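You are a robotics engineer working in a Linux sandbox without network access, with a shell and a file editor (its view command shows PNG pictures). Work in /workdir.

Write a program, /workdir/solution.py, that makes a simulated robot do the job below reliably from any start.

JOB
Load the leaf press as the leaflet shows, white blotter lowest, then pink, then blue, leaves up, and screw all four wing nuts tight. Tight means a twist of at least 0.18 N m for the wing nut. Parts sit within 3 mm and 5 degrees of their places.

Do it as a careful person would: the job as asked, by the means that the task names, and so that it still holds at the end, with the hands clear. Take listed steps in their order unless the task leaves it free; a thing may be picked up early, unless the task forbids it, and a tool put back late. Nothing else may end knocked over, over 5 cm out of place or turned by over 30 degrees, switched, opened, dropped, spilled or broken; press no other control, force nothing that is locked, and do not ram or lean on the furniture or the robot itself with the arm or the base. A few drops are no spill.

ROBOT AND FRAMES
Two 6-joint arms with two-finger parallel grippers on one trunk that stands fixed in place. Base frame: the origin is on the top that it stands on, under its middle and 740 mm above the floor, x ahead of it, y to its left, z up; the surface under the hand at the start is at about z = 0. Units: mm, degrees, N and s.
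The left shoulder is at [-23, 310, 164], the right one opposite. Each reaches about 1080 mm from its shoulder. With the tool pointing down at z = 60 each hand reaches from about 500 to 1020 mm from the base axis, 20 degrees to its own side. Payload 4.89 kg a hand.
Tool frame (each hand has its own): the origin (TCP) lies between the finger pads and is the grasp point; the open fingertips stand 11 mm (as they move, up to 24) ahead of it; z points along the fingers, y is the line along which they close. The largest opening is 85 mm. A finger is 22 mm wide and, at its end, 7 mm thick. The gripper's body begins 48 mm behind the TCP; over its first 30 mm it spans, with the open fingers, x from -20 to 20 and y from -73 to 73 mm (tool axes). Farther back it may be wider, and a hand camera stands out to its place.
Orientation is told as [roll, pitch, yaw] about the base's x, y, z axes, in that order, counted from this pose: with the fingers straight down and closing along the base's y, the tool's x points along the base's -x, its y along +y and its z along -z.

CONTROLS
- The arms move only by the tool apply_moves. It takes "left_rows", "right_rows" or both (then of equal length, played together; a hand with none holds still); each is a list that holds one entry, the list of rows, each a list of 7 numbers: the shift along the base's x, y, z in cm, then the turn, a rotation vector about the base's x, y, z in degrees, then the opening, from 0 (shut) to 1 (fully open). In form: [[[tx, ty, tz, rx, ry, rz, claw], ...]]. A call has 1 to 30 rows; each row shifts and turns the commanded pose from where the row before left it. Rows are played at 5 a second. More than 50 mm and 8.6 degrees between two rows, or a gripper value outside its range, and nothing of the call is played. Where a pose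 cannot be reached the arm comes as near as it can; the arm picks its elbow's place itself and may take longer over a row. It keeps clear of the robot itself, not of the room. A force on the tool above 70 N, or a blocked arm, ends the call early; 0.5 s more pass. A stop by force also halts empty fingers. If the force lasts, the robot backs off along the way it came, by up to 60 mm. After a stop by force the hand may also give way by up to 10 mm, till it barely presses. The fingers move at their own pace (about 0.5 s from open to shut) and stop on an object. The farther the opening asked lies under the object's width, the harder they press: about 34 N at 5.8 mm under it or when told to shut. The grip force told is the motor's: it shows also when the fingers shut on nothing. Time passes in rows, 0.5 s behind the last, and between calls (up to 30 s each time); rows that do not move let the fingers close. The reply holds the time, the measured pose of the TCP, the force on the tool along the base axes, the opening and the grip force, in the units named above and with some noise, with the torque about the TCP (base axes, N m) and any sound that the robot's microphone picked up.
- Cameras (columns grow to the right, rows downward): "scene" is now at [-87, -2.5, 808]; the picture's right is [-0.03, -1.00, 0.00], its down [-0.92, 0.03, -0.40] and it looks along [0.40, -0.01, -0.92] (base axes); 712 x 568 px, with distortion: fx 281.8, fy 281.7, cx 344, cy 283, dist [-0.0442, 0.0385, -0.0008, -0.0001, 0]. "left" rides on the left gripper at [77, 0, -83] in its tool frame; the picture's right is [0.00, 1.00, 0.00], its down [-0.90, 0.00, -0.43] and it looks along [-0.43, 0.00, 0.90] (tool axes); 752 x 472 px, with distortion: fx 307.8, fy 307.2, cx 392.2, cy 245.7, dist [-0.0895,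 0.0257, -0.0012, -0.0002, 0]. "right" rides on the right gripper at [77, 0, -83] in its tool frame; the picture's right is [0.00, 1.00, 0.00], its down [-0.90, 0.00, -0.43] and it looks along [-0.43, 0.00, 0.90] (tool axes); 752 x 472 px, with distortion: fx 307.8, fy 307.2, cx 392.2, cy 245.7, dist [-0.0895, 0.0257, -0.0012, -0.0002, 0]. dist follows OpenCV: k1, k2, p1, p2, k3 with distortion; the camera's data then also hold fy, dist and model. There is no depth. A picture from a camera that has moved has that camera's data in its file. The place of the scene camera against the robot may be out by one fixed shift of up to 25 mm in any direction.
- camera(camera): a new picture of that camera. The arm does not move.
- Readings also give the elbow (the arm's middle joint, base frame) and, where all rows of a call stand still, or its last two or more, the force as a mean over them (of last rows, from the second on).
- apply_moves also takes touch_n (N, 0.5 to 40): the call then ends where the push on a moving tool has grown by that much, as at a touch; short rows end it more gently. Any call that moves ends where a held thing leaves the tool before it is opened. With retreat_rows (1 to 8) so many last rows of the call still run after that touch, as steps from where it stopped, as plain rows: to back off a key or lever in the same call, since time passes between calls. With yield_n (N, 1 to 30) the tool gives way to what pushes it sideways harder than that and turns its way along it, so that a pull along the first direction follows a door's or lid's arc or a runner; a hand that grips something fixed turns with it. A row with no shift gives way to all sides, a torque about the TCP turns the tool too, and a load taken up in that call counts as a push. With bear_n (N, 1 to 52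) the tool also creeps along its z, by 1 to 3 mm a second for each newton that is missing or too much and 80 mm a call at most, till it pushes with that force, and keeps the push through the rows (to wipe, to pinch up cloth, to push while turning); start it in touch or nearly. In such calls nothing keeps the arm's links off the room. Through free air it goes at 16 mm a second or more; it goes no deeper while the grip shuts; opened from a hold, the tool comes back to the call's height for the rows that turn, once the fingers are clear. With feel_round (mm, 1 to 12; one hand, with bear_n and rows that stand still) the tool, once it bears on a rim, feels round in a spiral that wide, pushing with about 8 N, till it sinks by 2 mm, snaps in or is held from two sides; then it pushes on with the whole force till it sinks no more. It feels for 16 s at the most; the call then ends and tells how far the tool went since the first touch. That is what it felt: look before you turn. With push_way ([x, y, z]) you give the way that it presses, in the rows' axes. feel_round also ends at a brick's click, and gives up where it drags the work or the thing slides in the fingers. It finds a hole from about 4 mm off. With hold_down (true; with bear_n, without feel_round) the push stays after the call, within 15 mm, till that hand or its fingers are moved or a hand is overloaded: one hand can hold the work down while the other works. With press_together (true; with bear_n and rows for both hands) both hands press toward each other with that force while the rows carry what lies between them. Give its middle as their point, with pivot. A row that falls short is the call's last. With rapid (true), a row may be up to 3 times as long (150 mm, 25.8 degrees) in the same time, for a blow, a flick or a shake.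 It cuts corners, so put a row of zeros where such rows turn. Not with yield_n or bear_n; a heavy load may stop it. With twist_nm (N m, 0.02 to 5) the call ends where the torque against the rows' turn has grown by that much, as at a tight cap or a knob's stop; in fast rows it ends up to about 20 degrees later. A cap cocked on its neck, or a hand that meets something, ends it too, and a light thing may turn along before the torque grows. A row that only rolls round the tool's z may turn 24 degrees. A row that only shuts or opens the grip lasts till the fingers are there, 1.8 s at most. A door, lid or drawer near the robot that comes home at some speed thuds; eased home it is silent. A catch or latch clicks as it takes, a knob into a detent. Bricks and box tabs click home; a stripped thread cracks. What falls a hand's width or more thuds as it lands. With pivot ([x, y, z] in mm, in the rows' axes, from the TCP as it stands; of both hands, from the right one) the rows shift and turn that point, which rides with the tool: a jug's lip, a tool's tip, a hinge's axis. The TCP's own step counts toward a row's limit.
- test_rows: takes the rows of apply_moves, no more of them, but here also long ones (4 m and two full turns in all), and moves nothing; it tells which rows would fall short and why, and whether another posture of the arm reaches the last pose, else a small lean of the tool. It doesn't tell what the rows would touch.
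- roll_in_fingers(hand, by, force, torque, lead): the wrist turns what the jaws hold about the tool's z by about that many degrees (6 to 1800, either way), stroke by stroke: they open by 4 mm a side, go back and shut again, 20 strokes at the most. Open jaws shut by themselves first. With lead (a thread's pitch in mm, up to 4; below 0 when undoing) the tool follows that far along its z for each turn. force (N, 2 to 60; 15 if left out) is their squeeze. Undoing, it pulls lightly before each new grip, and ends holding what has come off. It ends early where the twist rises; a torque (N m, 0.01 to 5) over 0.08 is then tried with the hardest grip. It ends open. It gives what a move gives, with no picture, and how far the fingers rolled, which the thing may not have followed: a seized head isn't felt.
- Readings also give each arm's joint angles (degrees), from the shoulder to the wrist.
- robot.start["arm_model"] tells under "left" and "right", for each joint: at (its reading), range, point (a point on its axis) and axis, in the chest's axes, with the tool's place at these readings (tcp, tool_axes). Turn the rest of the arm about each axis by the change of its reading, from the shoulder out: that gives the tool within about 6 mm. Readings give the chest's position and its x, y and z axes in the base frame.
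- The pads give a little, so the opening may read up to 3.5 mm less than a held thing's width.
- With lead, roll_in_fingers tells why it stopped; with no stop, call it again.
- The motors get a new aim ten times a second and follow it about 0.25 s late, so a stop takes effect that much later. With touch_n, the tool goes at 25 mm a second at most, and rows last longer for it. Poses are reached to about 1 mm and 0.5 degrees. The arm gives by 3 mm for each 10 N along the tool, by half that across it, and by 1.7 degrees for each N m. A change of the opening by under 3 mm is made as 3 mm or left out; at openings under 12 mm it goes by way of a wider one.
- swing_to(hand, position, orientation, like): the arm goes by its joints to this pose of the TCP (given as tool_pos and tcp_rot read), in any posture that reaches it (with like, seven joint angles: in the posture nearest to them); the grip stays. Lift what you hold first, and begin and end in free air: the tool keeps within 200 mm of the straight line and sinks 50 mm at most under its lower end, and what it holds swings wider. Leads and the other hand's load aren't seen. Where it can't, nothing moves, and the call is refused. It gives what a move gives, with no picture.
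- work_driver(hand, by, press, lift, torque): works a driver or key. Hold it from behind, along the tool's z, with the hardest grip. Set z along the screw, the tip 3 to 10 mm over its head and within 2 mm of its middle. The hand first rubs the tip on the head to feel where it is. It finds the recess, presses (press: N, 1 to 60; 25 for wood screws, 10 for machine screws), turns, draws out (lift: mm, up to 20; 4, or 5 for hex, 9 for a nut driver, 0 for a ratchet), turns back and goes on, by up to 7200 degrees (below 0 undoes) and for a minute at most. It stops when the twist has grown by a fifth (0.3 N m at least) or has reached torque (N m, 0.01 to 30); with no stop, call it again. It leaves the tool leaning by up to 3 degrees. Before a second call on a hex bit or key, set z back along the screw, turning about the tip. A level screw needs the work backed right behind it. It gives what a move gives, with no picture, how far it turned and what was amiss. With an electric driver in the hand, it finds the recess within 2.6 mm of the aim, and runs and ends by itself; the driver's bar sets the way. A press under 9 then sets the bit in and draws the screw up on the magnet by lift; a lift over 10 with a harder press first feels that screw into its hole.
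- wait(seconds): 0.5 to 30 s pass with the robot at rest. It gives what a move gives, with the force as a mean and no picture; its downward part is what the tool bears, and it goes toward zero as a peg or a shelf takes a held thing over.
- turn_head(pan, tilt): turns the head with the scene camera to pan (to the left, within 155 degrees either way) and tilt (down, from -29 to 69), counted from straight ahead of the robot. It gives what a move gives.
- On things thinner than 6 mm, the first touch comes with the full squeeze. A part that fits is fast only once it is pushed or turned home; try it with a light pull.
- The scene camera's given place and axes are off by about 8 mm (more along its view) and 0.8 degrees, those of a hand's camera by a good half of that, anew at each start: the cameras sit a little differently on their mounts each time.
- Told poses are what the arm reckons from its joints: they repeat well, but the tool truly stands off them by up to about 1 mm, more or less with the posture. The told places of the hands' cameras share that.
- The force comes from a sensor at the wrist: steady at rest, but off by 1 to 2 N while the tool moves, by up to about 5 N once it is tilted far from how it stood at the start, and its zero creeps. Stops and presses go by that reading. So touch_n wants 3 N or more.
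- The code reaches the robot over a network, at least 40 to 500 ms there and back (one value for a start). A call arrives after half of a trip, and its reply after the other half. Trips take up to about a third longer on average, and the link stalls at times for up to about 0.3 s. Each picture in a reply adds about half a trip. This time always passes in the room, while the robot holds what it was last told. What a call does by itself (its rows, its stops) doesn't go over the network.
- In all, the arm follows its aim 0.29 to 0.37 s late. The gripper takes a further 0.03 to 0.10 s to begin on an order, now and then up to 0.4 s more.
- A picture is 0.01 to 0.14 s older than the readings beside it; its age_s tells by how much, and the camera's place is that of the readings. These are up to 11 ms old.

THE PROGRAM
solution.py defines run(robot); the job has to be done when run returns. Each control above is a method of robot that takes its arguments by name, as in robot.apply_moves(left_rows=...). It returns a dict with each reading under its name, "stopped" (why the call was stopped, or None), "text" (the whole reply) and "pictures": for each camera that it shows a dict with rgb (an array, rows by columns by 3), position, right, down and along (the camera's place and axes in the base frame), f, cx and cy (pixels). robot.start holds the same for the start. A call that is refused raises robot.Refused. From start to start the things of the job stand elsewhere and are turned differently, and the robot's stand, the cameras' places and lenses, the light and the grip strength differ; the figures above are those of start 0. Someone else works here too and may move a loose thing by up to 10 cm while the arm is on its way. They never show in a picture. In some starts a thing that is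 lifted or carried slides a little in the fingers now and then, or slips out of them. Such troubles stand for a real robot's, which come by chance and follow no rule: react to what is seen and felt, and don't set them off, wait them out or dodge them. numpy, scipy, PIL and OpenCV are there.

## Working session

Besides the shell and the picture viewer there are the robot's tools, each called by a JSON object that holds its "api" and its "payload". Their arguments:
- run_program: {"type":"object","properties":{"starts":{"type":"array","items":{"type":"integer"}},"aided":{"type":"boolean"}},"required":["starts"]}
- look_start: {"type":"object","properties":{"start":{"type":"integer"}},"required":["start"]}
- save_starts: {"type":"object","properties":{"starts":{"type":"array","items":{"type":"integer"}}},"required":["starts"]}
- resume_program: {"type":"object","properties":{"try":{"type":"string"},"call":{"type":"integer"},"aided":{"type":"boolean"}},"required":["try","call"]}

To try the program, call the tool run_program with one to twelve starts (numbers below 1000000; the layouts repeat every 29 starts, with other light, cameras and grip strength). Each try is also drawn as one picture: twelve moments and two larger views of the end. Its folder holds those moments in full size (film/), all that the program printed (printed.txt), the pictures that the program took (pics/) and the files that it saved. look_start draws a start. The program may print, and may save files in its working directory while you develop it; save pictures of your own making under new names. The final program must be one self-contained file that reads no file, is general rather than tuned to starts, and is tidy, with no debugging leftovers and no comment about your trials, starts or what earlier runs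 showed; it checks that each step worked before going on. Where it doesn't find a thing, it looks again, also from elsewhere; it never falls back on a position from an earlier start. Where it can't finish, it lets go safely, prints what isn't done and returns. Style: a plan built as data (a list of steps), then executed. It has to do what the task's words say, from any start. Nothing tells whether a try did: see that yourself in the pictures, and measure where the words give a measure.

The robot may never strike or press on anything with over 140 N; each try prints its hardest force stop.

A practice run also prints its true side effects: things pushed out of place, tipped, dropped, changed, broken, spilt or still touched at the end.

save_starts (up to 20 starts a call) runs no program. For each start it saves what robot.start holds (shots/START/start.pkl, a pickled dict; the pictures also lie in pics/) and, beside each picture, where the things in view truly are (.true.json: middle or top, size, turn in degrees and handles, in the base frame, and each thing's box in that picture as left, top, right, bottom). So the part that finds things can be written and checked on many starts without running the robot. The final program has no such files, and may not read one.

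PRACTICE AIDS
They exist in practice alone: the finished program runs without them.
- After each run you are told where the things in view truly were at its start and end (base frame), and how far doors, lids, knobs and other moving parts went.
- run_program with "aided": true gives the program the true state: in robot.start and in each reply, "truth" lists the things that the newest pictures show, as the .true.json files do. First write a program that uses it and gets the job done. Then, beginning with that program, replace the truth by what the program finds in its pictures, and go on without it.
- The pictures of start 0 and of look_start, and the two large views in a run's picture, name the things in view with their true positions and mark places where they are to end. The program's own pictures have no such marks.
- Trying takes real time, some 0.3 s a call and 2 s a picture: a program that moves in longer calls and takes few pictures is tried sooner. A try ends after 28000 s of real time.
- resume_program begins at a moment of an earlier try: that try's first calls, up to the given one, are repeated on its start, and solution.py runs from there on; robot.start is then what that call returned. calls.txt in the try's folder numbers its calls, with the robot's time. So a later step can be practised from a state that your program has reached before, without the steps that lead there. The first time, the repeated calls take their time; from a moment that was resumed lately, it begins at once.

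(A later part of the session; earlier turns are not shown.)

```bash
cd /workdir && cat src/70_skills.py src/80_plan.py
```

```text
# ------------------------------------------------------------------------------------ skills

ATTEMPTS = 12           # at one step of the plan
TOUCH = 3.5             # N
GIVE = 0.35             # mm by which the arm gives way to each N that it bears down with
SEARCH = [(0, 0), (0, 0), *circle(1.0, 0, 6)[[0, 3, 1, 4, 2, 5], :2], *circle(1.9, 0, 6)[[0, 3, 1, 4, 2, 5], 1::-1]]
NUT_SEAT = 58.0         # the height of the washers' tops


@dataclass(frozen=True)
class Turning:
    """How a nut is turned.  The push keeps the light press from spinning on the table."""
    push: float             # N
    twist: float            # N m; the stroke ends at this
    pace: float             # degrees in a row
    angle: float            # of a stroke


RUNNING, TIGHTENING = Turning(10.0, 0.14, 15.0, 180.0), Turning(28.0, 0.42, 3.0, 84.0)


class Worker:
    """Carries out the steps of the plan."""

    def __init__(self, robot, wanted):
        self.rig, self.bench = Rig(robot), Bench()
        self.planner, self.scout = Planner(self.rig, self.bench), Scout(self.rig, self.bench)
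        self.wanted = wanted        # how many parts there are of each kind
        self.overview = []          # pictures of the whole table

    def lower(self, arm, height, step, touch):
        """Lower the tool to a height in short rows, unless it meets something; tells how much is left."""
        goal = shift(z=height - arm.pose[2, 3]) @ arm.pose
        stopped = self.rig.play(arm, straight(arm.pose, goal, step), rest=1, touch_n=touch)
        if stopped: log('touch', (arm.pose[:3, 3] - goal[:3, 3]).round(2), arm.force)
        if not stopped and gap(arm.pose, goal)[0] > 2.5:
            why_short(self.rig, arm, goal)
            raise OutOfReach(f"the {arm.name} hand fell short")
        return arm.pose[2, 3] - height

    def rise(self, arm, height, step=5.0):
        self.rig.follow(arm, straight(arm.pose, shift(z=height) @ arm.pose, step), rest=0)

    def grip(self, arm, opening):
        self.rig.play(arm, [], opening, rest=1)

    @contextmanager
    def trying(self, arm, pose):
        """If what is done meanwhile fails, the planner is to keep the hand from that pose."""
        try:
            yield
        except Trouble:
            if not arm.has_lost():
                self.planner.refused.append((arm, pose))
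            raise

    # -- getting to know the table

    def find_press(self):
        self.overview = self.scout.sweep(*next(self.scout.sweeps))
        self.scout.find_press(self.overview)

    def calibrate_cameras(self):
        """Find where each hand's camera truly sits, from views of the press base and from its height as felt."""
        bench, scout = self.bench, self.scout
        for arm in sorted(self.rig.arms, key=lambda arm: arm.parking is not None):
            if not arm.calibrated:
                sightings = scout.sight_press(arm)
                scout.calibrate(arm, sightings, BASE_TOP, 1.0)
                height = self.feel_press(arm)
                scout.calibrate(arm, sightings, *((BASE_TOP, 0.5) if height is None else (height, 0.02)))
                arm.calibrated = True
                log('eye', arm.name, *[v.round(2) for v in between(np.eye(4), arm.eye)], desc(BASE, bench.press.pose))

    def find_parts(self):
        for picture in self.overview:
            self.bench.chart(picture)
        self.scout.take_stock(self.overview, self.wanted)
        log('found', {kind.name: self.bench.count(kind) - n for kind, n in self.wanted.items() if self.bench.count(kind) != n})

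    def feel_press(self, arm):
        """The height of the press base's top as the fingertips feel it, or None if the hand has no room there."""
        opening, boxes = 12.0, self.bench.boxes()
        poses = [self.bench.press.pose @ shift(x, y, BASE_TOP + 3 + tip_reach(opening)) @ pointing(yaw)
                 for x, y in ((0, 0), (0, 34), (0, -34), (84, 26), (84, -26), (-84, 26), (-84, -26)) for yaw in (0, 180)]
        costs = [self.planner.room_cost(arm, [shift(z=2) @ pose], opening, boxes, SAFE_GUARD) for pose in poses]
        if min(costs) == np.inf:
            return None
        pose = poses[np.argmin(np.ceil(np.divide(costs, 10)))]
        with self.trying(arm, pose):
            self.rig.travel(arm, shift(z=12) @ pose, opening)
        if self.lower(arm, pose[2, 3], 5, 4) > 1.5 or self.lower(arm, pose[2, 3] - 8, 0.6, 4) < 1.5:
            raise Trouble("the press base is not at the height that the pictures show")
        height = arm.pose[2, 3] - tip_reach(arm.opening)
        log('felt', height, arm.force, arm.opening)
        self.rise(arm, 10)
        return height

    # -- taking a part

    def choose(self, step):
        """A loose part for the step, and its next move."""
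        bench, kind = self.bench, step.kind
        for _ in range(2):
            for part in sorted(bench.of_kind(kind), key=lambda part: (not part.staged, gap(part.pose, bench.press.pose)[0])):
                while move := self.planner.next_move(part, step.seats()):
                    log('move', desc(kind, part.pose), move.hold.arm.name, move.hold.lean, move.hold.grounded, move.seated)
                    if self.gets_to(move.hold.arm, part.pose @ move.hold.tool, move.hold.grip.width + SPARE_OPENING):
                        return part, move
                    log('vetoed')
            self.planner.refused.clear()
        for part in bench.of_kind(kind):
            bench.lose(part)
        raise Trouble(f"no {kind.name} was found that a hand can take")

    def gets_to(self, arm, pose, opening):
        """Make room for a hand, and ask the robot whether it can get to a pose."""
        with suppress(OutOfReach), self.trying(arm, pose):
            self.rig.make_room(arm, pose, opening)
            self.rig.way(arm, pose, opening)
            return True
        return False

    def measured(self, part, hold, pictures):
        """Measure the part in the pictures; gives the hold for where it really lies."""
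        result = self.scout.refit(part, pictures)
        log('seen', len(pictures), desc(part.kind, result.pose), 'q %.2f s %.2f c %.2f' % (result.quality, result.shown, result.colour))
        if result.trust(0.5) < 0.55:
            self.bench.lose(part)
            raise Trouble(f"the {part.kind.name} is not where it was")
        part.pose = result.pose
        boxes = self.bench.boxes(part)
        hold = self.planner.shaped(part, hold, boxes)
        if hold is None or self.planner.taking_cost(part, hold, boxes) == np.inf:
            raise Trouble(f"the {part.kind.name} has to be taken another way")
        return hold

    def approach(self, part, hold):
        """Bring the open hand over a part, looking at it on the way and from there."""
        arm, scout = hold.arm, self.scout
        opening = hold.grip.width + SPARE_OPENING
        picture = (scout.aside(arm, part.pose @ hold.tool, part, opening, ((60, 60), (0, 70)))
                   or next(scout.views(arm, part.middle(), 200), None))
        if picture is None:
            raise OutOfReach(f"the {arm.name} camera has no view of the {part.kind.name}")
        pose = part.pose @ self.measured(part, hold, [picture]).tool
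        tips = apply(pose, fingertips(opening))[:, 2].min()
        self.rig.travel(arm, shift(z=max(part.outline()[:, 2].max() + 12, 30) - tips) @ pose, opening)
        return self.measured(part, hold, [picture, scout.snap(arm)])

    def pick(self, part, hold):
        arm, width = hold.arm, hold.grip.width
        hold = self.approach(part, hold)
        pose = part.pose @ hold.tool
        self.rig.settle(arm, shift(z=arm.pose[2, 3] - pose[2, 3]) @ pose)
        if self.lower(arm, pose[2, 3], 4, 5) > 2:
            raise Trouble(f"the fingers met something beside the {part.kind.name}")
        self.grip(arm, width - part.kind.pinch)
        log('gripped', arm.opening, arm.squeeze, arm.force, (arm.pose[:3, 3] - pose[:3, 3]).round(2), hold.grounded)
        if arm.squeeze < 8 or arm.opening > width + 1.5:
            self.grip(arm, width + SPARE_OPENING)
            raise Trouble(f"the fingers did not close on the {part.kind.name}")
        arm.held = Part(part.kind, centred(part.kind, inverse(arm.pose) @ part.pose, hold.grip), arm.opening)
        self.bench.loose.remove(part)
        self.rise(arm, 16, 4)

    # -- putting it down

    def let_go(self, arm):
        part, arm.held = arm.held, None
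        self.grip(arm, part.width + RELEASE_OPENING)
        self.rise(arm, 12, 4)

    def set_down(self, arm, target):
        rig, part = self.rig, arm.held
        rig.travel(arm, shift(z=15) @ target @ inverse(part.pose))
        self.scout.measure_held(arm, self.scout.snap(arm))
        pose = target @ inverse(part.pose)
        rig.settle(arm, shift(z=15) @ pose)
        height = pose[2, 3] + (self.planner.release(part.width, pose, self.bench.boxes()) or -1.5)
        if self.lower(arm, height, 1.2, 4) > 4:
            self.lower(arm, height, 0.8, 6)
        self.bench.loose.append(Part(part.kind, target, staged=True))
        self.let_go(arm)

    def line_up(self, arm, seat, offset):
        """Bring the held part over its seat, a little above its first rim; gives the tool's pose at the seat."""
        rig, bench, scout, part = self.rig, self.bench, self.scout, arm.held

        def goal():
            return shift(*offset) @ bench.press.pose @ seat @ inverse(part.pose)

        def look():
            side = 95 if part.kind.size[1] > 40 else 60
            return scout.aside(arm, goal(), bench.press, arm.asked, ((0, side), (40, side), (-30, side)))
        picture = look()
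        if picture is not None and not scout.measure_press([picture], part):
            scout.find_press_again()
            picture = look()
        if picture is None:
            raise OutOfReach(f"the {arm.name} camera has no view of the press")
        scout.measure_held(arm, picture)
        if self.planner.room_cost(arm, [shift(z=8) @ goal()], part.width, bench.boxes()) == np.inf:
            raise Trouble(f"the {part.kind.name} cannot be put in as it sits in the hand")
        over = shift(z=part.kind.rims[0] + 9 - seat[2, 3])
        rig.travel(arm, over @ goal())
        second = scout.snap(arm)
        scout.measure_held(arm, second, refine=part.kind is NUT)
        scout.measure_press([picture, second], part)
        rig.settle(arm, over @ goal())
        if part.kind.size[0] < 20:
            rig.trim(arm, goal(), part.pose[:3, 3])
        log('lined', *between(over @ goal() @ part.pose, arm.pose @ part.pose))
        return goal()

    def sink(self, arm, seat, pose):
        """Lower the held part past its rims, slowly there, and to its seat; tells whether it got there."""
        part, level = arm.held, pose[2, 3] - seat[2, 3]
        drop = self.planner.release(part.width, pose, self.bench.boxes())
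        for rim in [rim for rim in part.kind.rims if rim > seat[2, 3] + drop + 3]:
            if self.lower(arm, level + rim + 4, 3, TOUCH) > 1.6 or self.lower(arm, level + rim - 3.5, 0.6, TOUCH) > 1.6:
                break
            if part.kind is not STOP and self.scout.measure_held(arm, self.scout.snap(arm), refine=False):
                return False
        else:
            self.lower(arm, pose[2, 3] + (drop or -3), 1.2, TOUCH)
        left = arm.pose[2, 3] - pose[2, 3] - drop
        log('sunk', '%.1f drop %.1f' % (left, drop))
        if part.kind is STOP and left > part.kind.slack:       # it stands on the base, which tells how it sits in the hand
            part.pose = inverse(arm.pose) @ shift(z=level + BASE_TOP - arm.pose[2, 3]) @ arm.pose @ part.pose
        return left <= part.kind.slack

    def insert(self, arm, seat):
        kind = arm.held.kind
        for offset in SEARCH:
            pose = self.line_up(arm, seat, offset)
            if self.sink(arm, seat, pose):
                self.let_go(arm)
                self.rise(arm, 40, 20)
                return
            self.rise(arm, pose[2, 3] + kind.rims[0] + 6 - seat[2, 3] - arm.pose[2, 3])
        raise Trouble(f"the {kind.name} does not go in")

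    def inspect(self, arm, kind, seat):
        """Look whether a part that was let go sits in its seat; if it does not seem to, look where else it is."""
        bench, part = self.bench, Part(kind, self.bench.press.pose @ seat)
        result = fit([self.scout.snap(arm)], kind.look(seat), part.pose, (2, 2, 3, 2, 2, 2))
        log('placed', desc(kind, inverse(bench.press.pose) @ result.pose), 'q %.2f s %.2f c %.2f' % (result.quality, result.shown, result.colour))
        if result.trust() < 0.55 or not sits(kind, result.pose, part.pose):
            known = bench.count(kind)
            if self.scout.search_round(kind, known + 1, part.middle()):
                return
        bench.built.append(Part(kind, seat))

    def adopt(self, step):
        """Count a loose part that has come to lie in the step's seat as built in."""
        bench = self.bench
        for part, seat in itertools.product(bench.of_kind(step.kind), step.seats()):
            if sits(step.kind, part.pose, bench.press.pose @ seat):
                bench.loose.remove(part)
                bench.built.append(Part(step.kind, seat))
                log('adopted')
                return

    def place(self, step):
        """Bring a part of the step's kind into its seat, by way of the table where one grasp cannot do it."""
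        bench, kind = self.bench, step.kind
        for _ in range(6):
            if not step.is_built(bench) and (kind in bench.missed or not bench.of_kind(kind)):
                self.scout.search(kind, self.wanted[kind], bench.missed.pop(kind, None))
            if not step.is_built(bench):
                self.adopt(step)
            if step.is_built(bench):
                return
            part, move = self.choose(step)
            arm = move.hold.arm
            with self.trying(arm, part.pose @ move.hold.tool):
                self.pick(part, move.hold)
            with self.trying(arm, (bench.press.pose if move.seated else np.eye(4)) @ move.target @ move.hold.tool):
                (self.insert if move.seated else self.set_down)(arm, move.target)
            if move.seated:
                self.inspect(arm, kind, move.target)
        raise Trouble(f"the {kind.name} does not stay in its seat")

    # -- the nuts

    def look_at_nut(self, arm, nut):
        """Measure the press and a nut on it; a nut that is gone from its stud is struck off."""
        bench, scout = self.bench, self.scout
        picture = scout.snap(arm)
        if not scout.measure_press([picture]):
            scout.find_press_again()
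        elif scout.measure_nut(nut, [picture]):
            return
        if not any(scout.measure_nut(nut, [view]) for view in scout.views(arm, apply(bench.press.pose, nut.middle()), 170, 3)):
            bench.built.remove(nut)
            bench.lose(nut.moved(bench.press.pose))
            raise Trouble("the wing nut is not on its stud")

    def go_to_nut(self, nut, angle, higher=0.0):
        """Bring an open hand round the wings of a nut; gives the hand, its pose and the angle that it can turn."""
        arm, pose, angle = self.planner.stroke(nut, angle)
        if max(np.divide(gap(arm.pose, pose), (22, 20))) > 1 or abs(arm.asked - CLEAR_OF_WINGS) > 1:
            with self.trying(arm, pose):
                self.rig.travel(arm, shift(z=higher) @ pose, CLEAR_OF_WINGS)
        return arm, pose, angle

    def stroke(self, nut, turning, look):
        """Pinch a nut's wings and turn it, bearing down; tells how far it went before it resisted, or None."""
        rig = self.rig
        if look:
            self.look_at_nut(self.go_to_nut(nut, turning.angle, 16)[0], nut)
        arm, pose, angle = self.go_to_nut(nut, turning.angle)
        rig.settle(arm, pose)
        self.grip(arm, 0)
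        if abs(arm.opening - WING_THICKNESS) > 1.8:
            self.grip(arm, CLEAR_OF_WINGS)
            raise Trouble("the fingers did not find the wings of the nut")
        rig.play(arm, [], rest=2, bear_n=turning.push)
        before = arm.joints[5]
        stopped = rig.play(arm, rolled(arm.pose, angle, turning.pace), rest=1, bear_n=turning.push, twist_nm=turning.twist)
        turned = abs(arm.joints[5] - before)
        log('stroke', '%.0f/%.0f' % (turned, angle), 'tip %.1f' % (arm.pose[2, 3] - tip_reach(arm.opening) - self.bench.press.pose[2, 3]), arm.opening, arm.force, arm.torque[2], bool(stopped), self.rig.reply.get('sound') or '')
        nut.pose = shift(z=-PITCH * turned / 360) @ nut.pose @ turn(-Z * turned)
        if arm.force[2] > 2:
            rig.play(arm, [shift(z=GIVE * arm.force[2]) @ arm.pose])
        self.grip(arm, CLEAR_OF_WINGS)
        if stopped and "torque" in stopped:
            return turned
        if turned > 170:
            rig.follow(arm, rolled(arm.pose, -turned))
        return None

    def run_down(self, step):
        """Put a nut on its stud and turn it until it meets the washer."""
        self.place(step)
        nut = self.bench.built_at(NUT, step.place)
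        resisted = None
        for count in range(30):
            resisted = self.stroke(nut, RUNNING, look=count % 4 == 0 or resisted is not None)
            if resisted is not None and nut.pose[2, 3] < NUT_SEAT + 1.5:
                return
        raise Trouble("the wing nut does not run down")

    def tighten(self, step):
        """Turn a nut that has been run down until a fresh stroke hardly moves it."""
        nut = self.bench.built_at(NUT, step.place)
        if nut is None:
            self.run_down(step)
            nut = self.bench.built_at(NUT, step.place)
        for _ in range(8):
            resisted = self.stroke(nut, TIGHTENING, look=True)
            if resisted is not None and resisted < 30:
                return
        raise Trouble("the wing nut does not come tight")

    # -- when something has gone wrong

    def put_aside(self, arm):
        """Set what the hand holds down on the bare table, as it is turned now."""
        part = arm.held.moved(arm.pose)
        for spot in self.bench.clear_spots(np.hypot(*part.kind.size[:2]) / 2 + 15, part.middle())[:8]:
            target = shift(*(spot - part.middle())[:2], -part.outline()[:, 2].min()) @ part.pose
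            pose = shift(z=10) @ target @ inverse(arm.held.pose)
            if self.planner.room_cost(arm, [pose], arm.opening + RELEASE_OPENING, self.bench.boxes()) < np.inf:
                with self.trying(arm, pose):
                    return self.set_down(arm, target)
        self.lower(arm, arm.pose[2, 3] - part.outline()[:, 2].min(), 2, TOUCH)
        self.bench.lose(arm.held.moved(arm.pose))
        self.let_go(arm)

    def recover(self):
        """Get the hands empty and clear of the table."""
        for arm in self.rig.arms:
            if arm.has_lost():
                self.bench.lose(arm.held.moved(arm.pose))
                arm.held = None
            self.rig.lift(arm)
            if arm.held:
                self.put_aside(arm)

    def withdraw(self):
        for arm in self.rig.arms:
            self.rig.park(arm, arm.parking or PARK_PANS[0])

    def persist(self, action):
        """Do something, and after a mishap try it again; tells whether it was done."""
        for attempt in range(ATTEMPTS):
            try:
                if attempt:
                    self.recover()
                action(self)
                return True
            except (Trouble, self.rig.robot.Refused) as trouble:
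                print(f"Trying again: {trouble}")
                log('TROUBLE', trouble)
        return False


def centred(kind, pose, grip):
    """A part's pose in the tool once the fingers have closed on it: in their middle, and square to them."""
    axis = pose[:3, :3] @ (Z if kind.round else grip.axis)
    aligned = unit(axis * ((1, 0, 1) if kind.round else (0, 1, 0)))
    point = apply(pose, grip.height * Z)
    return shift(*point * (1, 0, 1)) @ turn(np.degrees(np.cross(axis, aligned))) @ shift(*-point) @ pose


def sits(kind, pose, seat):
    """Whether a part that is seen in a pose is in its seat."""
    off = inverse(seat) @ pose
    return (np.hypot(*(off @ kind.middle)[:2, 3]) < 3 and abs(off[2, 3]) < 4 and tilt_of(off) < (4 if kind.size[0] > 50 else 9)
            and (kind.round or abs(yaw_of(off)) < (16 if kind is NUT else 4)))

# -------------------------------------------------------------------------------------- plan

@dataclass(frozen=True)
class Step:
    """One thing to do: a skill and, for a part, its kind and its seat in the press's frame."""
    skill: callable
    kind: Kind = None
    place: tuple = (0.0, 0.0)
    height: float = 0.0
    yaw: float = 0.0

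    def __str__(self):
        verb = self.skill.__name__.replace("_", " ")
        return verb if self.kind is None else f"{verb}: {self.kind.name} at {self.place}, {self.height} mm up"

    def __call__(self, worker):
        self.skill(worker, *([self] if self.kind else []))

    def seats(self):
        turns = range(0, 360, 30) if self.kind.round or self.kind is NUT else (0, 180)
        return [flat(*self.place, self.height, self.yaw + more) for more in turns]

    def is_built(self, bench):
        return any(part.kind is self.kind and np.allclose(part.pose[:2, 3], self.place)
                   and part.pose[2, 3] > self.height - (99 if self.kind is NUT else 1) for part in bench.built)


PLAN = [
    Step(Worker.find_press),
    Step(Worker.calibrate_cameras),
    Step(Worker.find_parts),
    *(Step(Worker.place, STOP, hole, 3) for hole in STOP_HOLES),
    Step(Worker.place, WHITE_BLOTTER, height=14),
    Step(Worker.place, CARD, height=17),
    Step(Worker.place, PINK_BLOTTER, height=21),
    Step(Worker.place, CARD, height=24),
    Step(Worker.place, BLUE_BLOTTER, height=28),
    Step(Worker.place, CARD, height=31),
    Step(Worker.place, PLATE, height=35),
    *(Step(Worker.place, BATTEN, (x, 0.0), 44, yaw=90) for x in (50.0, -50.0)),
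    *(Step(Worker.place, WASHER, stud, 56) for stud in STUDS),
    *(Step(Worker.run_down, NUT, stud, 63) for stud in STUDS),
    *(Step(Worker.tighten, NUT, stud, 63) for stud in STUDS),
]


def run(robot):
    wanted = Counter(step.kind for step in PLAN if step.kind and step.skill is not Worker.tighten)
    worker = Worker(robot, wanted)
    left = list(itertools.dropwhile(worker.persist, PLAN))
    worker.persist(Worker.recover)
    worker.persist(Worker.withdraw)
    print("Not done:", *left, sep="\n  ") if left else print("The press is loaded and its wing nuts are tight.")
```

```bash
cd /workdir && cat src/60_looking.py dev/trace.py dev/r1.py dev/build.sh dev/lg.sh dev/res.sh
```

```text
# ----------------------------------------------------------------------------------- looking

CAMERA_PLACE = np.array([77.0, 0.0, -83.0])
SIGHT_LINE = unit(np.array([-0.33, 0.0, 0.94]))     # passes the picture's middle on the side away from the fingers
SWEEPS = (([(130, 110), (350, 40), (340, 320), (330, 620), (170, 640)], 320),
          ([(80, 250), (230, 130), (420, 170), (260, 300), (420, 440), (230, 480), (380, 720), (100, 620)], 250),
          ([(120, 60), (300, 60), (180, 260), (440, 320), (260, 520), (400, 600), (160, 740)], 280))
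FALSE_LEVELS = (-10.0, 10.0)    # where the table may seem to be to a camera whose true place is not yet known
SURE = 0.7              # the trust in a fit from which on it is taken for the part


def viewpoints(rig, arm, target, distance, sway, leans=(20, 5, 35, -12)):
    """Tool poses, the handiest first, from which a hand's camera has a free view of a point that is so far aside."""
    other = rig.other(arm).capsules(rig.other(arm).joints)
    screens = [np.concatenate([a, b]) for a, b in zip(other, map(np.array, zip(*MAST)))]
    found = []
    for (rank, lean), yaw in itertools.product(enumerate(leans), range(0, 360, 20)):
        pose = pointing(yaw, lean)
        pose[:3, 3] = target - pose[:3, :3] @ (CAMERA_PLACE + distance * SIGHT_LINE + sway * Y)
        pose = rig.lifted(arm, pose, FULL_OPENING)
        joints = arm.solve(pose)
        if joints is None or arm.clearance(joints, FULL_OPENING, other)[0][0] < 25:
            continue
        ray = np.linspace(target, apply(pose, CAMERA_PLACE), 12)
        if (segment_distance(ray, *screens[:2]) - screens[2]).min() > -5:
            found.append((60 * rank + np.abs(joints - arm.joints) @ (1, 1, 1, 1, 1, 0.5), pose))
    return [pose for _, pose in sorted(found, key=lambda entry: entry[0])]


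def nearest_half_turn(pose, like):
    return min((pose @ turn(Z * half) for half in (0, 180)), key=lambda turned: gap(turned, like)[1])


class Scout:
    """Finds and measures things with the hands' cameras."""

    def __init__(self, rig, bench):
        self.rig, self.bench = rig, bench
        self.sweeps = itertools.cycle(SWEEPS)

    def snap(self, arm):
        return Picture(self.rig.robot.camera(camera=arm.name)["pictures"][arm.name], arm)

    def views(self, arm, target, distance, count=1, sway=0.0):
        """Pictures of a point from up to so many sides, which differ as much as they can."""
        other = self.rig.other(arm)
        if arm.held or np.linalg.norm(target - arm.root) > 1100:
            return
        self.rig.park(other, other.parking or PARK_PANS[0])
        poses, taken = viewpoints(self.rig, arm, target, distance, sway), []
        for _ in range(min(count + 4, len(poses))):
            pose = max(poses, key=lambda pose: min([gap(pose, earlier)[1] for earlier in taken], default=0))
            poses = [other for other in poses if other is not pose]
            with suppress(OutOfReach):
                self.rig.travel(arm, pose, FULL_OPENING)
                taken.append(pose)
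                yield self.snap(arm)
            if len(taken) == count:
                return

    def aside(self, arm, pose, part, opening, offsets):
        """A picture of a part from one side of a pose, taken at travelling height; None if there is no room."""
        across = unit(pose[:3, 1] * (1, 1, 0))
        other = self.rig.other(arm)
        self.rig.make_room(arm, pose, opening)
        places = []
        for (back, side), sign in itertools.product(offsets, (1, -1)):
            place = shift(*(back * np.cross(across, Z) + sign * side * across)) @ pose
            place = self.rig.lifted(arm, place, opening, arm.load())
            points, joints = apply(inverse(place), part.outline()), arm.solve(place)
            if (joints is not None and unit((points.mean(0) - CAMERA_PLACE) * (1, 0, 1)) @ SIGHT_LINE > 0.88
                    and blocked(CAMERA_PLACE, points, finger_boxes(opening)).mean() < (0.1 if part.kind.size[0] < 50 else 0.5)):
                room = arm.clearance(joints, opening, other.capsules(other.joints), load=arm.load())[0][0]
                places += [(len(places) // 2 - min(room, 55) / 15, place)] if room > 5 else []
        for _, place in sorted(places, key=lambda entry: entry[0]):
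            with suppress(OutOfReach):
                self.rig.cross(arm, place, opening, 2)
                return self.snap(arm)
        return None

    # -- the table as a whole

    def sweep(self, targets, distance):
        """Pictures of the whole table; each hand takes its own half."""
        pictures = []
        for arm in sorted(self.rig.arms, key=lambda arm: arm.parking is not None):
            side = np.sign(arm.root[1])
            taken = [picture for x, y in targets for picture in self.views(arm, np.array([x, side * y, 10.0]), distance)]
            if arm.grey is None and taken:
                arm.grey = np.median([picture.grey for picture in taken[:3]], 0)
            for picture in taken:
                picture.grey = picture.table_colour()
            pictures += taken
        return pictures

    def candidates(self, pictures, kind, middle=None, reach=280, strayed=False):
        """Parts of a kind (trust, pose, fit) that the pictures show and that are not yet known."""
        found = []
        for picture in pictures:
            place = picture.aim() if middle is None else middle
            found += detect(picture, kind, place, reach, self.bench.levels(place, reach) if strayed else ())
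        return apart(kind, [entry for entry in found if self.bench.admits(Part(kind, entry[1]), strayed)])

    def take_stock(self, pictures, wanted, least=0.45, **where):
        """Enter the parts that are still missing, the large ones first."""
        for kind in sorted(wanted, key=lambda kind: -np.prod(kind.size)):
            missing = wanted[kind] - self.bench.count(kind)
            for trust, pose, _ in self.candidates(pictures, kind, **where)[:missing] if missing > 0 else []:
                log('candidate', kind.name, round(trust, 2), desc(kind, pose)) if where or trust < .8 else 0
                if trust > least:
                    self.bench.add(Part(kind, pose))

    def looks_round(self, place):
        """Sets of pictures of the table round a place, from ever more sides."""
        arms = sorted(self.rig.arms, key=lambda arm: np.linalg.norm(arm.pose[:3, 3] - place))
        for distance, count in ((270, 1), (230, 3)):
            for arm in arms:
                for picture in self.views(arm, place, distance, count):
                    self.bench.chart(picture)
                    yield picture

    def search_round(self, kind, number, place):
        """Look round a place until so many parts of a kind are known; tells whether they are."""
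        for picture in self.looks_round(place):
            self.take_stock([picture], {kind: number}, SURE, middle=place, reach=170, strayed=True)
            if self.bench.count(kind) >= number:
                return True
        return False

    def search(self, kind, number, place):
        """Look for a part of a kind that is missing: round a place, if one is given, then everywhere."""
        if place is None or not self.search_round(kind, self.bench.count(kind) + 1, place):
            if not self.bench.of_kind(kind):
                self.take_stock(self.sweep(*next(self.sweeps)), {kind: number}, strayed=True)

    def find_press(self, pictures):
        found = apart(BASE, [entry for picture in pictures
                             for entry in detect(picture, BASE, picture.aim(), 280, FALSE_LEVELS)])
        if not found or found[0][0] < 0.5:
            raise Trouble("the press base was not found")
        self.bench.press = Part(BASE, found[0][1])

    def find_press_again(self):
        """Look for the press, with what is built on it, round the place where it was."""
        press, before = self.bench.press, self.bench.press.pose
        for picture in self.looks_round(press.middle()):
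            for _, pose in spot(picture, BASE, press.middle(), 200, 0, before[2, 3])[:3]:
                press.pose = nearest_half_turn(pose, before)
                if self.measure_press([picture]):
                    return
                press.pose = before
        raise Trouble("the press was not found again")

    # -- the cameras' true places

    def sight_press(self, arm):
        """Sightings of the bare press base from several sides."""
        sightings = []
        for picture in itertools.chain(*(self.views(arm, self.bench.press.middle(), 215, 3, sway) for sway in (90, -90))):
            found = detect(picture, BASE, self.bench.press.middle(), 150, FALSE_LEVELS)
            if found and found[0][0] > SURE:
                sightings.append(sight(picture, BASE, nearest_half_turn(found[0][1], self.bench.press.pose), 2))
        if len(sightings) < 4:
            raise Trouble(f"the {arm.name} camera did not see enough of the press base")
        return sightings

    def calibrate(self, arm, sightings, height, doubt):
        """Solve for the camera's true place and for the press, whose top is at about that height."""
        x, y, _ = self.bench.press.pose[:3, 3]
        level = flat(x, y, height - BASE_TOP, yaw_of(self.bench.press.pose))

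        def misses(step):
            return np.concatenate([s.misses(level @ nudge(step[6:]), s.picture.told @ nudge(step[:6]))
                                   for s in sightings])
        step = np.zeros(12)
        for scale in (60, 10, 2, 0.7):
            step = robust_solve(misses, step, (6, 6, 8, 1, 1, 1, 50, 50, doubt, 0.1, 0.1, 20), scale)
        if np.mean(np.abs(misses(step)) < 0.9) < 0.8:
            raise Trouble(f"the {arm.name} camera's views of the press base do not agree")
        arm.eye = nudge(step[:6])
        self.bench.press.pose = level @ nudge(step[6:])

    # -- single things

    def measure_press(self, pictures, load=None):
        """Refresh the press's pose; tells whether the pictures show it where it was."""
        boxes = [part.box(1.5) for part in self.bench.stack()]
        pictures = [picture.behind(boxes + ([load.moved(picture.tool).box(2.5)] if load else []))
                    for picture in pictures]
        result = fit(pictures, BASE, self.bench.press.pose, (3, 3, 0.7, 0.1, 0.1, 2))
        log('press', desc(BASE, result.pose), 'q %.2f s %.2f c %.2f' % (result.quality, result.shown, result.colour))
        if result.trust(0.3) > SURE:
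            x, y, z = result.pose[:3, 3]
            self.bench.press.pose = flat(x, y, z, yaw_of(result.pose))
        return result.trust(0.3) > SURE

    def refit(self, part, pictures):
        """The best fit of a loose part at about its known pose."""
        kind, pose = part.kind, part.pose
        spread = np.array([3, 3, 3, kind.wobble, kind.wobble, 4])
        if part.stand() and abs(pose[2, 3] - kind.support) < 5:
            pose, spread[2] = shift(z=kind.support - pose[2, 3]) @ pose, 0.3
        rolls = (0, 20, -20) if kind is NUT and tilt_of(pose) > 45 else (0,)
        return max((fit(pictures, kind.look(pose), pose @ turn(Z * roll), spread, reaches=(10, 6, 4, 2.5, 2))
                    for roll in rolls), key=Fit.trust)

    def measure_nut(self, nut, pictures):
        """Refresh the height and the turn of a nut on its stud; tells whether the pictures show it there."""
        press = self.bench.press.pose
        best = max((fit(pictures, NUT, press @ shift(z=higher) @ nut.pose @ turn(Z * yaw), (0.4, 0.4, 2, 1, 1, 8),
                        reaches=(8, 5, 3, 2)) for yaw in range(0, 180, 20) for higher in (0, 3)), key=Fit.trust)
        pose = inverse(press) @ best.pose
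        log('nut', nut.pose[2, 3].round(1), pose[:3, 3], 'yaw %.0f tilt %.0f t %.2f' % (wrap(yaw_of(pose) - yaw_of(nut.pose), 180), tilt_of(pose), best.trust()))
        if best.trust() > 0.5:
            nut.pose = flat(*nut.pose[:2, 3], (pose[2, 3] + nut.pose[2, 3]) / 2, yaw_of(pose))
        return best.trust() > 0.5

    def measure_held(self, arm, picture, refine=True):
        """Refresh the pose of what the hand holds; tells whether it has slid or turned in the fingers.

        The camera lies in the plane in which a part can slide, so it tells little about the way along its view.
        """
        part = arm.held
        pose, closing = picture.tool @ part.pose, picture.tool[:3, 1]
        axes = flat(0, 0, 0, np.degrees(np.arctan2(-closing[0], closing[1])))

        def attempt(spread, down=0, tip=0):
            return fit([picture], part.kind, pose, spread, axes, (7, 4, 2.5, 2), (0, 0, -down, 0, tip, 0))

        def merit(result):
            return result.quality * min(1, result.shown / 0.25) - 0.004 * np.abs(result.step).sum()
        steady = attempt((1.5, 1, 0.4, 0.4, 1.5, 1))
        slid = max((attempt((1, 1, 8, 0.4, 3, 1), down) for down in (0, 5, 10)), key=merit)
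        if max(merit(steady), merit(slid)) < 0.6:
            slid = max([slid] + [attempt((3, 1, 5, 0.4, 20, 1), *guess) for guess in itertools.product(
                (0, 4, -3), (4, -4, 9, -9, 16, -16, 25, -25))], key=merit)
        moved = merit(slid) > merit(steady) + 0.1 or abs(steady.step[0]) > 2.3 or abs(steady.step[4]) > 3
        best = slid if moved else steady
        log('held', 'MOVED' * int(moved), steady.step, '%.2f' % merit(steady), slid.step, '%.2f' % merit(slid))
        if merit(best) > 0.45 and (moved or refine):
            part.pose = inverse(picture.tool) @ best.pose
        return moved and merit(best) > 0.45

# ---- development only
import re, pickle, time, os, sys, traceback
np.set_printoptions(suppress=True, precision=1, linewidth=200)
def desc(kind,P): return f'{(P@kind.middle)[:3,3].round(1)} yaw {yaw_of(P):.1f} tilt {tilt_of(P):.1f}'
class Tap:
    calls=0; clock=0; pics=0; shots=[]; real=Counter(); t0=time.time()
    def __init__(s,r): s.r=r; s.start=r.start; s.Refused=r.Refused
    def __getattr__(s,n):
        f=getattr(s.r,n)
        def g(**k):
            t=time.time(); out=f(**k); Tap.real[n]+=time.time()-t; Tap.calls+=1; Tap.clock=out.get('clock',Tap.clock)
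            if n=='camera':
                Tap.pics+=1; a=[a for a in Tap.rig.arms if a.name==k['camera']][0]
                Tap.shots.append((a.pose,a.opening,{k:v for k,v in out['pictures'][a.name].items() if k!='rgb'})); pickle.dump(Tap.shots,open('pics.pkl','wb'))
            return out
        return g
_print=print
def print(*a,**k):
    if not str(a[0]).startswith('Trying'): _print(*a,**k)
def log(*a):
    if __name__=='lib': return print(*a)
    with open('log.txt','a') as f: print(re.sub(' +',' ',' '.join(map(str,(f'{Tap.calls} p{Tap.pics}',)+a))).replace('[ ','[').replace(' ]',']'),file=f)
def crashed(w):
    t=traceback.extract_tb(sys.exc_info()[2]); m=repr(sys.exc_info()[1])[:200]+' @ '+' '.join(f'{f.name}:{f.lineno}' for f in t[2:]); log('CRASH',m); print(m); save(w,'end')
def save(w,name):
    r=w.rig.robot; w.rig.robot=None; rep=w.rig.reply; w.rig.reply=None
    names={id(v):k for k,v in globals().items() if isinstance(v,Kind)}
    st=dict(arms=[{k:(v if k!='held' or v is None else (names[id(v.kind)],v.pose,v.width)) for k,v in a.__dict__.items()} for a in w.rig.arms],
        bench={k:v for k,v in w.bench.__dict__.items() if k in('stands','sums','boards')},
        parts={k:[(names[id(p.kind)],p.pose) for p in v] for k,v in dict(loose=w.bench.loose,built=w.bench.built,press=[w.bench.press] if w.bench.press else []).items()},calls=Tap.calls,pics=Tap.pics)
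    st['bench']['sums']=np.float32(st['bench']['sums'])
    pickle.dump(st,open(name+'.pkl','wb')); w.rig.robot=r; w.rig.reply=rep
    log(f'{Tap.clock:.0f}s saved',name)
def restore(robot,path):
    st=pickle.load(open(path,'rb')); G=globals(); start=robot.start
    robot.start=pickle.load(open('/workdir/shots/0/start.pkl','rb')); w=Worker(robot,Counter(step.kind for step in PLAN if step.kind and step.skill is not Worker.tighten)); robot.start=start
    for a,d in zip(w.rig.arms,st['arms']):
        a.__dict__.update(d)
        if a.held: a.held=Part(G[a.held[0]],*a.held[1:])
    w.bench.__dict__.update(st['bench']); P={k:[Part(G[n],p) for n,p in v] for k,v in st['parts'].items()}
    w.bench.loose,w.bench.built,w.bench.press=P['loose'],P['built'],(P['press']+[None])[0]
    Tap.calls=st['calls']; Tap.rig=w.rig
    if start and 'left_tool_pos' in start: w.rig.note(dict(start,stopped=None))
    return w
def why_short(rig,arm,goal):
    o=rig.other(arm); q=arm.solve(goal)
    t=rig.robot.test_rows(**{arm.name+'_rows':[rows_of(arm.pose,[goal],arm.asked)]})['text']
    log('SHORT',arm.name,goal[:3,3],*between(arm.pose,goal),'q',arm.joints,'other',o.joints,'own',None if q is None else arm.clearance(np.array([q,arm.joints]),arm.opening,o.capsules(o.joints))[0],' '.join(t.split())[:330])
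    with open('/workdir/dev/shorts.txt','a') as f: _print(repr((arm.name,arm.joints.tolist(),o.joints.tolist(),None if q is None else q.tolist(),arm.opening,' '.join(t.split())[:330])),file=f)
WANTED=Counter(step.kind for step in PLAN if step.kind and step.skill is not Worker.tighten)
ATTEMPTS=4
def steps(w,first=0,last=99):
    try:
        for i,step in list(enumerate(PLAN))[first:last]:
            log('STEP',i,step)
            if not w.persist(step): print('GAVE UP',i,step); break
            w.rig.play(w.rig.arms[0],[]); save(w,f's{i+1}')
        else: print('ALL DONE')
        w.persist(Worker.recover); w.persist(Worker.withdraw); save(w,'end')
    except Exception: crashed(w)
    log('real',{k:round(v) for k,v in Tap.real.items()},round(time.time()-Tap.t0))
def run(robot):
    w=Worker(Tap(robot),WANTED); Tap.rig=w.rig; steps(w)
#!/bin/bash
cd /workdir; cat src/*.py "$@" > solution.py; cat src/*.py > dev/lib.py; python3 -m py_compile solution.py
#!/bin/bash
# lg.sh RUN [max lines] [width]: notable log lines
cd /workdir; for d in runs/$1*; do echo "== $d"; grep -v " seen \| held \[\| press \[\| lined\| placed\|saved\|STEP\| move \|gripped\| felt \| touch\| sunk -\| sunk 0\| sunk 1\.\|found {}\| eye \| stroke 1[78]./180\| nut [0-9]\|torque grew\|rows that" $d/log.txt | cut -c1-${3:-170} | head -${2:-60}; grep "saved s" $d/log.txt | tail -1; done
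#!/bin/bash
# res.sh RUN STEP0 [STEP1] [file]
cd /workdir; echo "import glob; FROM='$1'; STEP0=$2; STEP1=${3:-99}" > /tmp/from.py; dev/build.sh dev/trace.py dev/r1.py /tmp/from.py ${4:-dev/r2.py}
grep "saved s$2\$" runs/$1*/log.txt; ls -d runs/$1*
```

{"api": "run_program", "payload": {"starts": [4]}}

```text
start 4: the program ran to its end; ended at 1033 s after 654 calls; force stops 0; side effects: none; picture: runs/036_start4/film.png
truly, at the start (base frame, mm): leaf press base middle [194.0, 229.0, 34.0], turned -134.0 degrees; end stop middle [293.0, 443.0, 29.0], turned -91.0 degrees; end stop middle [249.0, 420.0, 29.0], turned -91.0 degrees; ivy blotter middle [411.0, 440.0, 16.0], turned -1.0 degrees; drying card middle [425.0, -158.0, 16.0], turned 0.0 degrees; fern blotter middle [414.0, 616.0, 16.0], turned -1.0 degrees; drying card middle [425.0, 18.0, 16.0], turned 0.0 degrees; willow blotter middle [413.0, 528.0, 16.0], turned -1.0 degrees; drying card middle [425.0, -70.0, 16.0], turned 0.0 degrees; pressing plate middle [271.0, 571.0, 19.0], turned -91.0 degrees; clamp batten middle [224.0, -60.0, 12.0], turned -178.0 degrees; clamp batten middle [301.0, -134.0, 12.0], turned -90.0 degrees; wide washer middle [204.0, 635.0, 15.0], turned -91.0 degrees; wide washer middle [203.0, 585.0, 15.0], turned -91.0 degrees; wide washer middle [203.0, 535.0, 15.0], turned -91.0 degrees; wide washer middle [202.0, 485.0, 15.0], turned -91.0 degrees
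truly, at the end (base frame, mm): leaf press base middle [194.0, 229.0, 34.0], turned -134.0 degrees; end stop middle [134.0, 167.0, 25.0], turned -46.0 degrees; end stop middle [255.0, 291.0, 25.0], turned -44.0 degrees; ivy blotter middle [194.0, 229.0, 15.0], turned -134.0 degrees; drying card middle [194.0, 229.0, 32.0], turned 46.0 degrees; fern blotter middle [195.0, 229.0, 22.0], turned 46.0 degrees; drying card middle [194.0, 230.0, 19.0], turned 46.0 degrees; willow blotter middle [194.0, 229.0, 29.0], turned 46.0 degrees; drying card middle [194.0, 230.0, 26.0], turned 45.0 degrees; pressing plate middle [195.0, 228.0, 39.0], turned 46.0 degrees; clamp batten middle [230.0, 264.0, 49.0], turned -44.0 degrees; clamp batten middle [159.0, 193.0, 49.0], turned -44.0 degrees; wide washer middle [136.0, 216.0, 56.0], turned -175.0 degrees; wide washer middle [252.0, 242.0, 56.0], turned -173.0 degrees; wide washer middle [183.0, 170.0, 56.0], turned 80.0 degrees; wide washer middle [205.0, 288.0, 56.0], turned 167.0 degrees
GAVE UP 18 run down: wing nut at (50.0, 33.0), 63 mm up
```

```bash
cd /workdir && dev/lg.sh 036 80 220; grep -n "STEP 18" -A70 runs/036_start4/log.txt | cut -c1-200
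```

```text
== runs/036_start4
445 p94 TROUBLE the washer has to be taken another way
514 p108 TROUBLE the fingers did not close on the washer
519 p109 TROUBLE the washer has to be taken another way
558 p117 TROUBLE the fingers did not close on the washer
592 p124 TROUBLE the wing nut is not where it was
602 p126 TROUBLE the wing nut has to be taken another way
616 p129 held MOVED [0.2 0. -0.1 -0. 1. -0.] 0.67 [1.4 -0.1 -4.4 0.1 -2.6 -0.3] 0.83
627 p130 TROUBLE the wing nut has to be taken another way
651 p134 TROUBLE the wing nut has to be taken another way
654 p134 real {'test_rows': 25, 'apply_moves': 331, 'camera': 103} 574
588 p123 901s saved s18
250:588 p123 STEP 18 run down: wing nut at (50.0, 33.0), 63 mm up
251-588 p123 move [220.3 32.4 9.5] yaw 128.3 tilt 85.7 left -25 True False
252-592 p124 seen 1 [219.8 32.2 9.2] yaw 132.6 tilt 76.2 q 0.53 s 1.00 c 0.60
253-592 p124 TROUBLE the wing nut is not where it was
254-595 p125 candidate wing nut 0.84 [216.5 32.2 13.4] yaw 67.1 tilt 89.5
255-595 p125 move [216.5 32.2 13.4] yaw 67.1 tilt 89.5 right -32 False False
256-602 p126 seen 1 [216.6 32.7 11.7] yaw 37.6 tilt 90.2 q 0.90 s 1.00 c 0.99
257-602 p126 TROUBLE the wing nut has to be taken another way
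258-602 p126 move [216.6 32.7 11.7] yaw 37.6 tilt 90.2 right 0 False False
259-606 p127 seen 1 [217.6 31.8 9.9] yaw 43.3 tilt 88.2 q 0.97 s 1.00 c 0.96
260-609 p128 seen 2 [216.7 32.5 13.3] yaw 36.8 tilt 90.7 q 0.90 s 1.00 c 0.92
261-612 p128 gripped 16.8 18.8 [-0.1 1.2 -0.6] [-0.4 0.5 0.1] False
262-616 p129 held MOVED [0.2 0. -0.1 -0. 1. -0.] 0.67 [1.4 -0.1 -4.4 0.1 -2.6 -0.3] 0.83
263-619 p129 touch [0.3 0.1 -0.4] [0.5 2. -0.5]
264-621 p129 move [250. 120. 6.5] yaw 0.0 tilt 90.0 right -32 False False
265-627 p130 seen 1 [250.9 119.1 7.4] yaw 89.2 tilt 89.5 q 0.76 s 1.00 c 0.98
266-627 p130 TROUBLE the wing nut has to be taken another way
267-627 p130 move [250.9 119.1 7.4] yaw 89.2 tilt 89.5 right 0 False False
268-632 p131 seen 1 [249.8 119.7 5.8] yaw 89.4 tilt 89.5 q 0.95 s 1.00 c 0.97
269-635 p132 seen 2 [250.1 119.7 6.9] yaw 90.0 tilt 89.9 q 0.92 s 1.00 c 0.97
270-639 p132 gripped 17.2 20.0 [-0.5 1.3 -0.8] [0.1 0.2 0.8] False
271-643 p133 held [0.2 -0.1 -0. -0.1 0.1 0.2] 0.91 [0.3 -0.1 -0.1 -0.1 0. 0.2] 0.91
272-646 p133 move [271. 144. 6.5] yaw 30.0 tilt 90.0 right 50 False False
273-651 p134 seen 1 [271.6 142.3 5.6] yaw 131.4 tilt 92.7 q 1.00 s 1.00 c 0.99
274-651 p134 TROUBLE the wing nut has to be taken another way
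275-654 p134 1032s saved end
276-654 p134 real {'test_rows': 25, 'apply_moves': 331, 'camera': 103} 574
```

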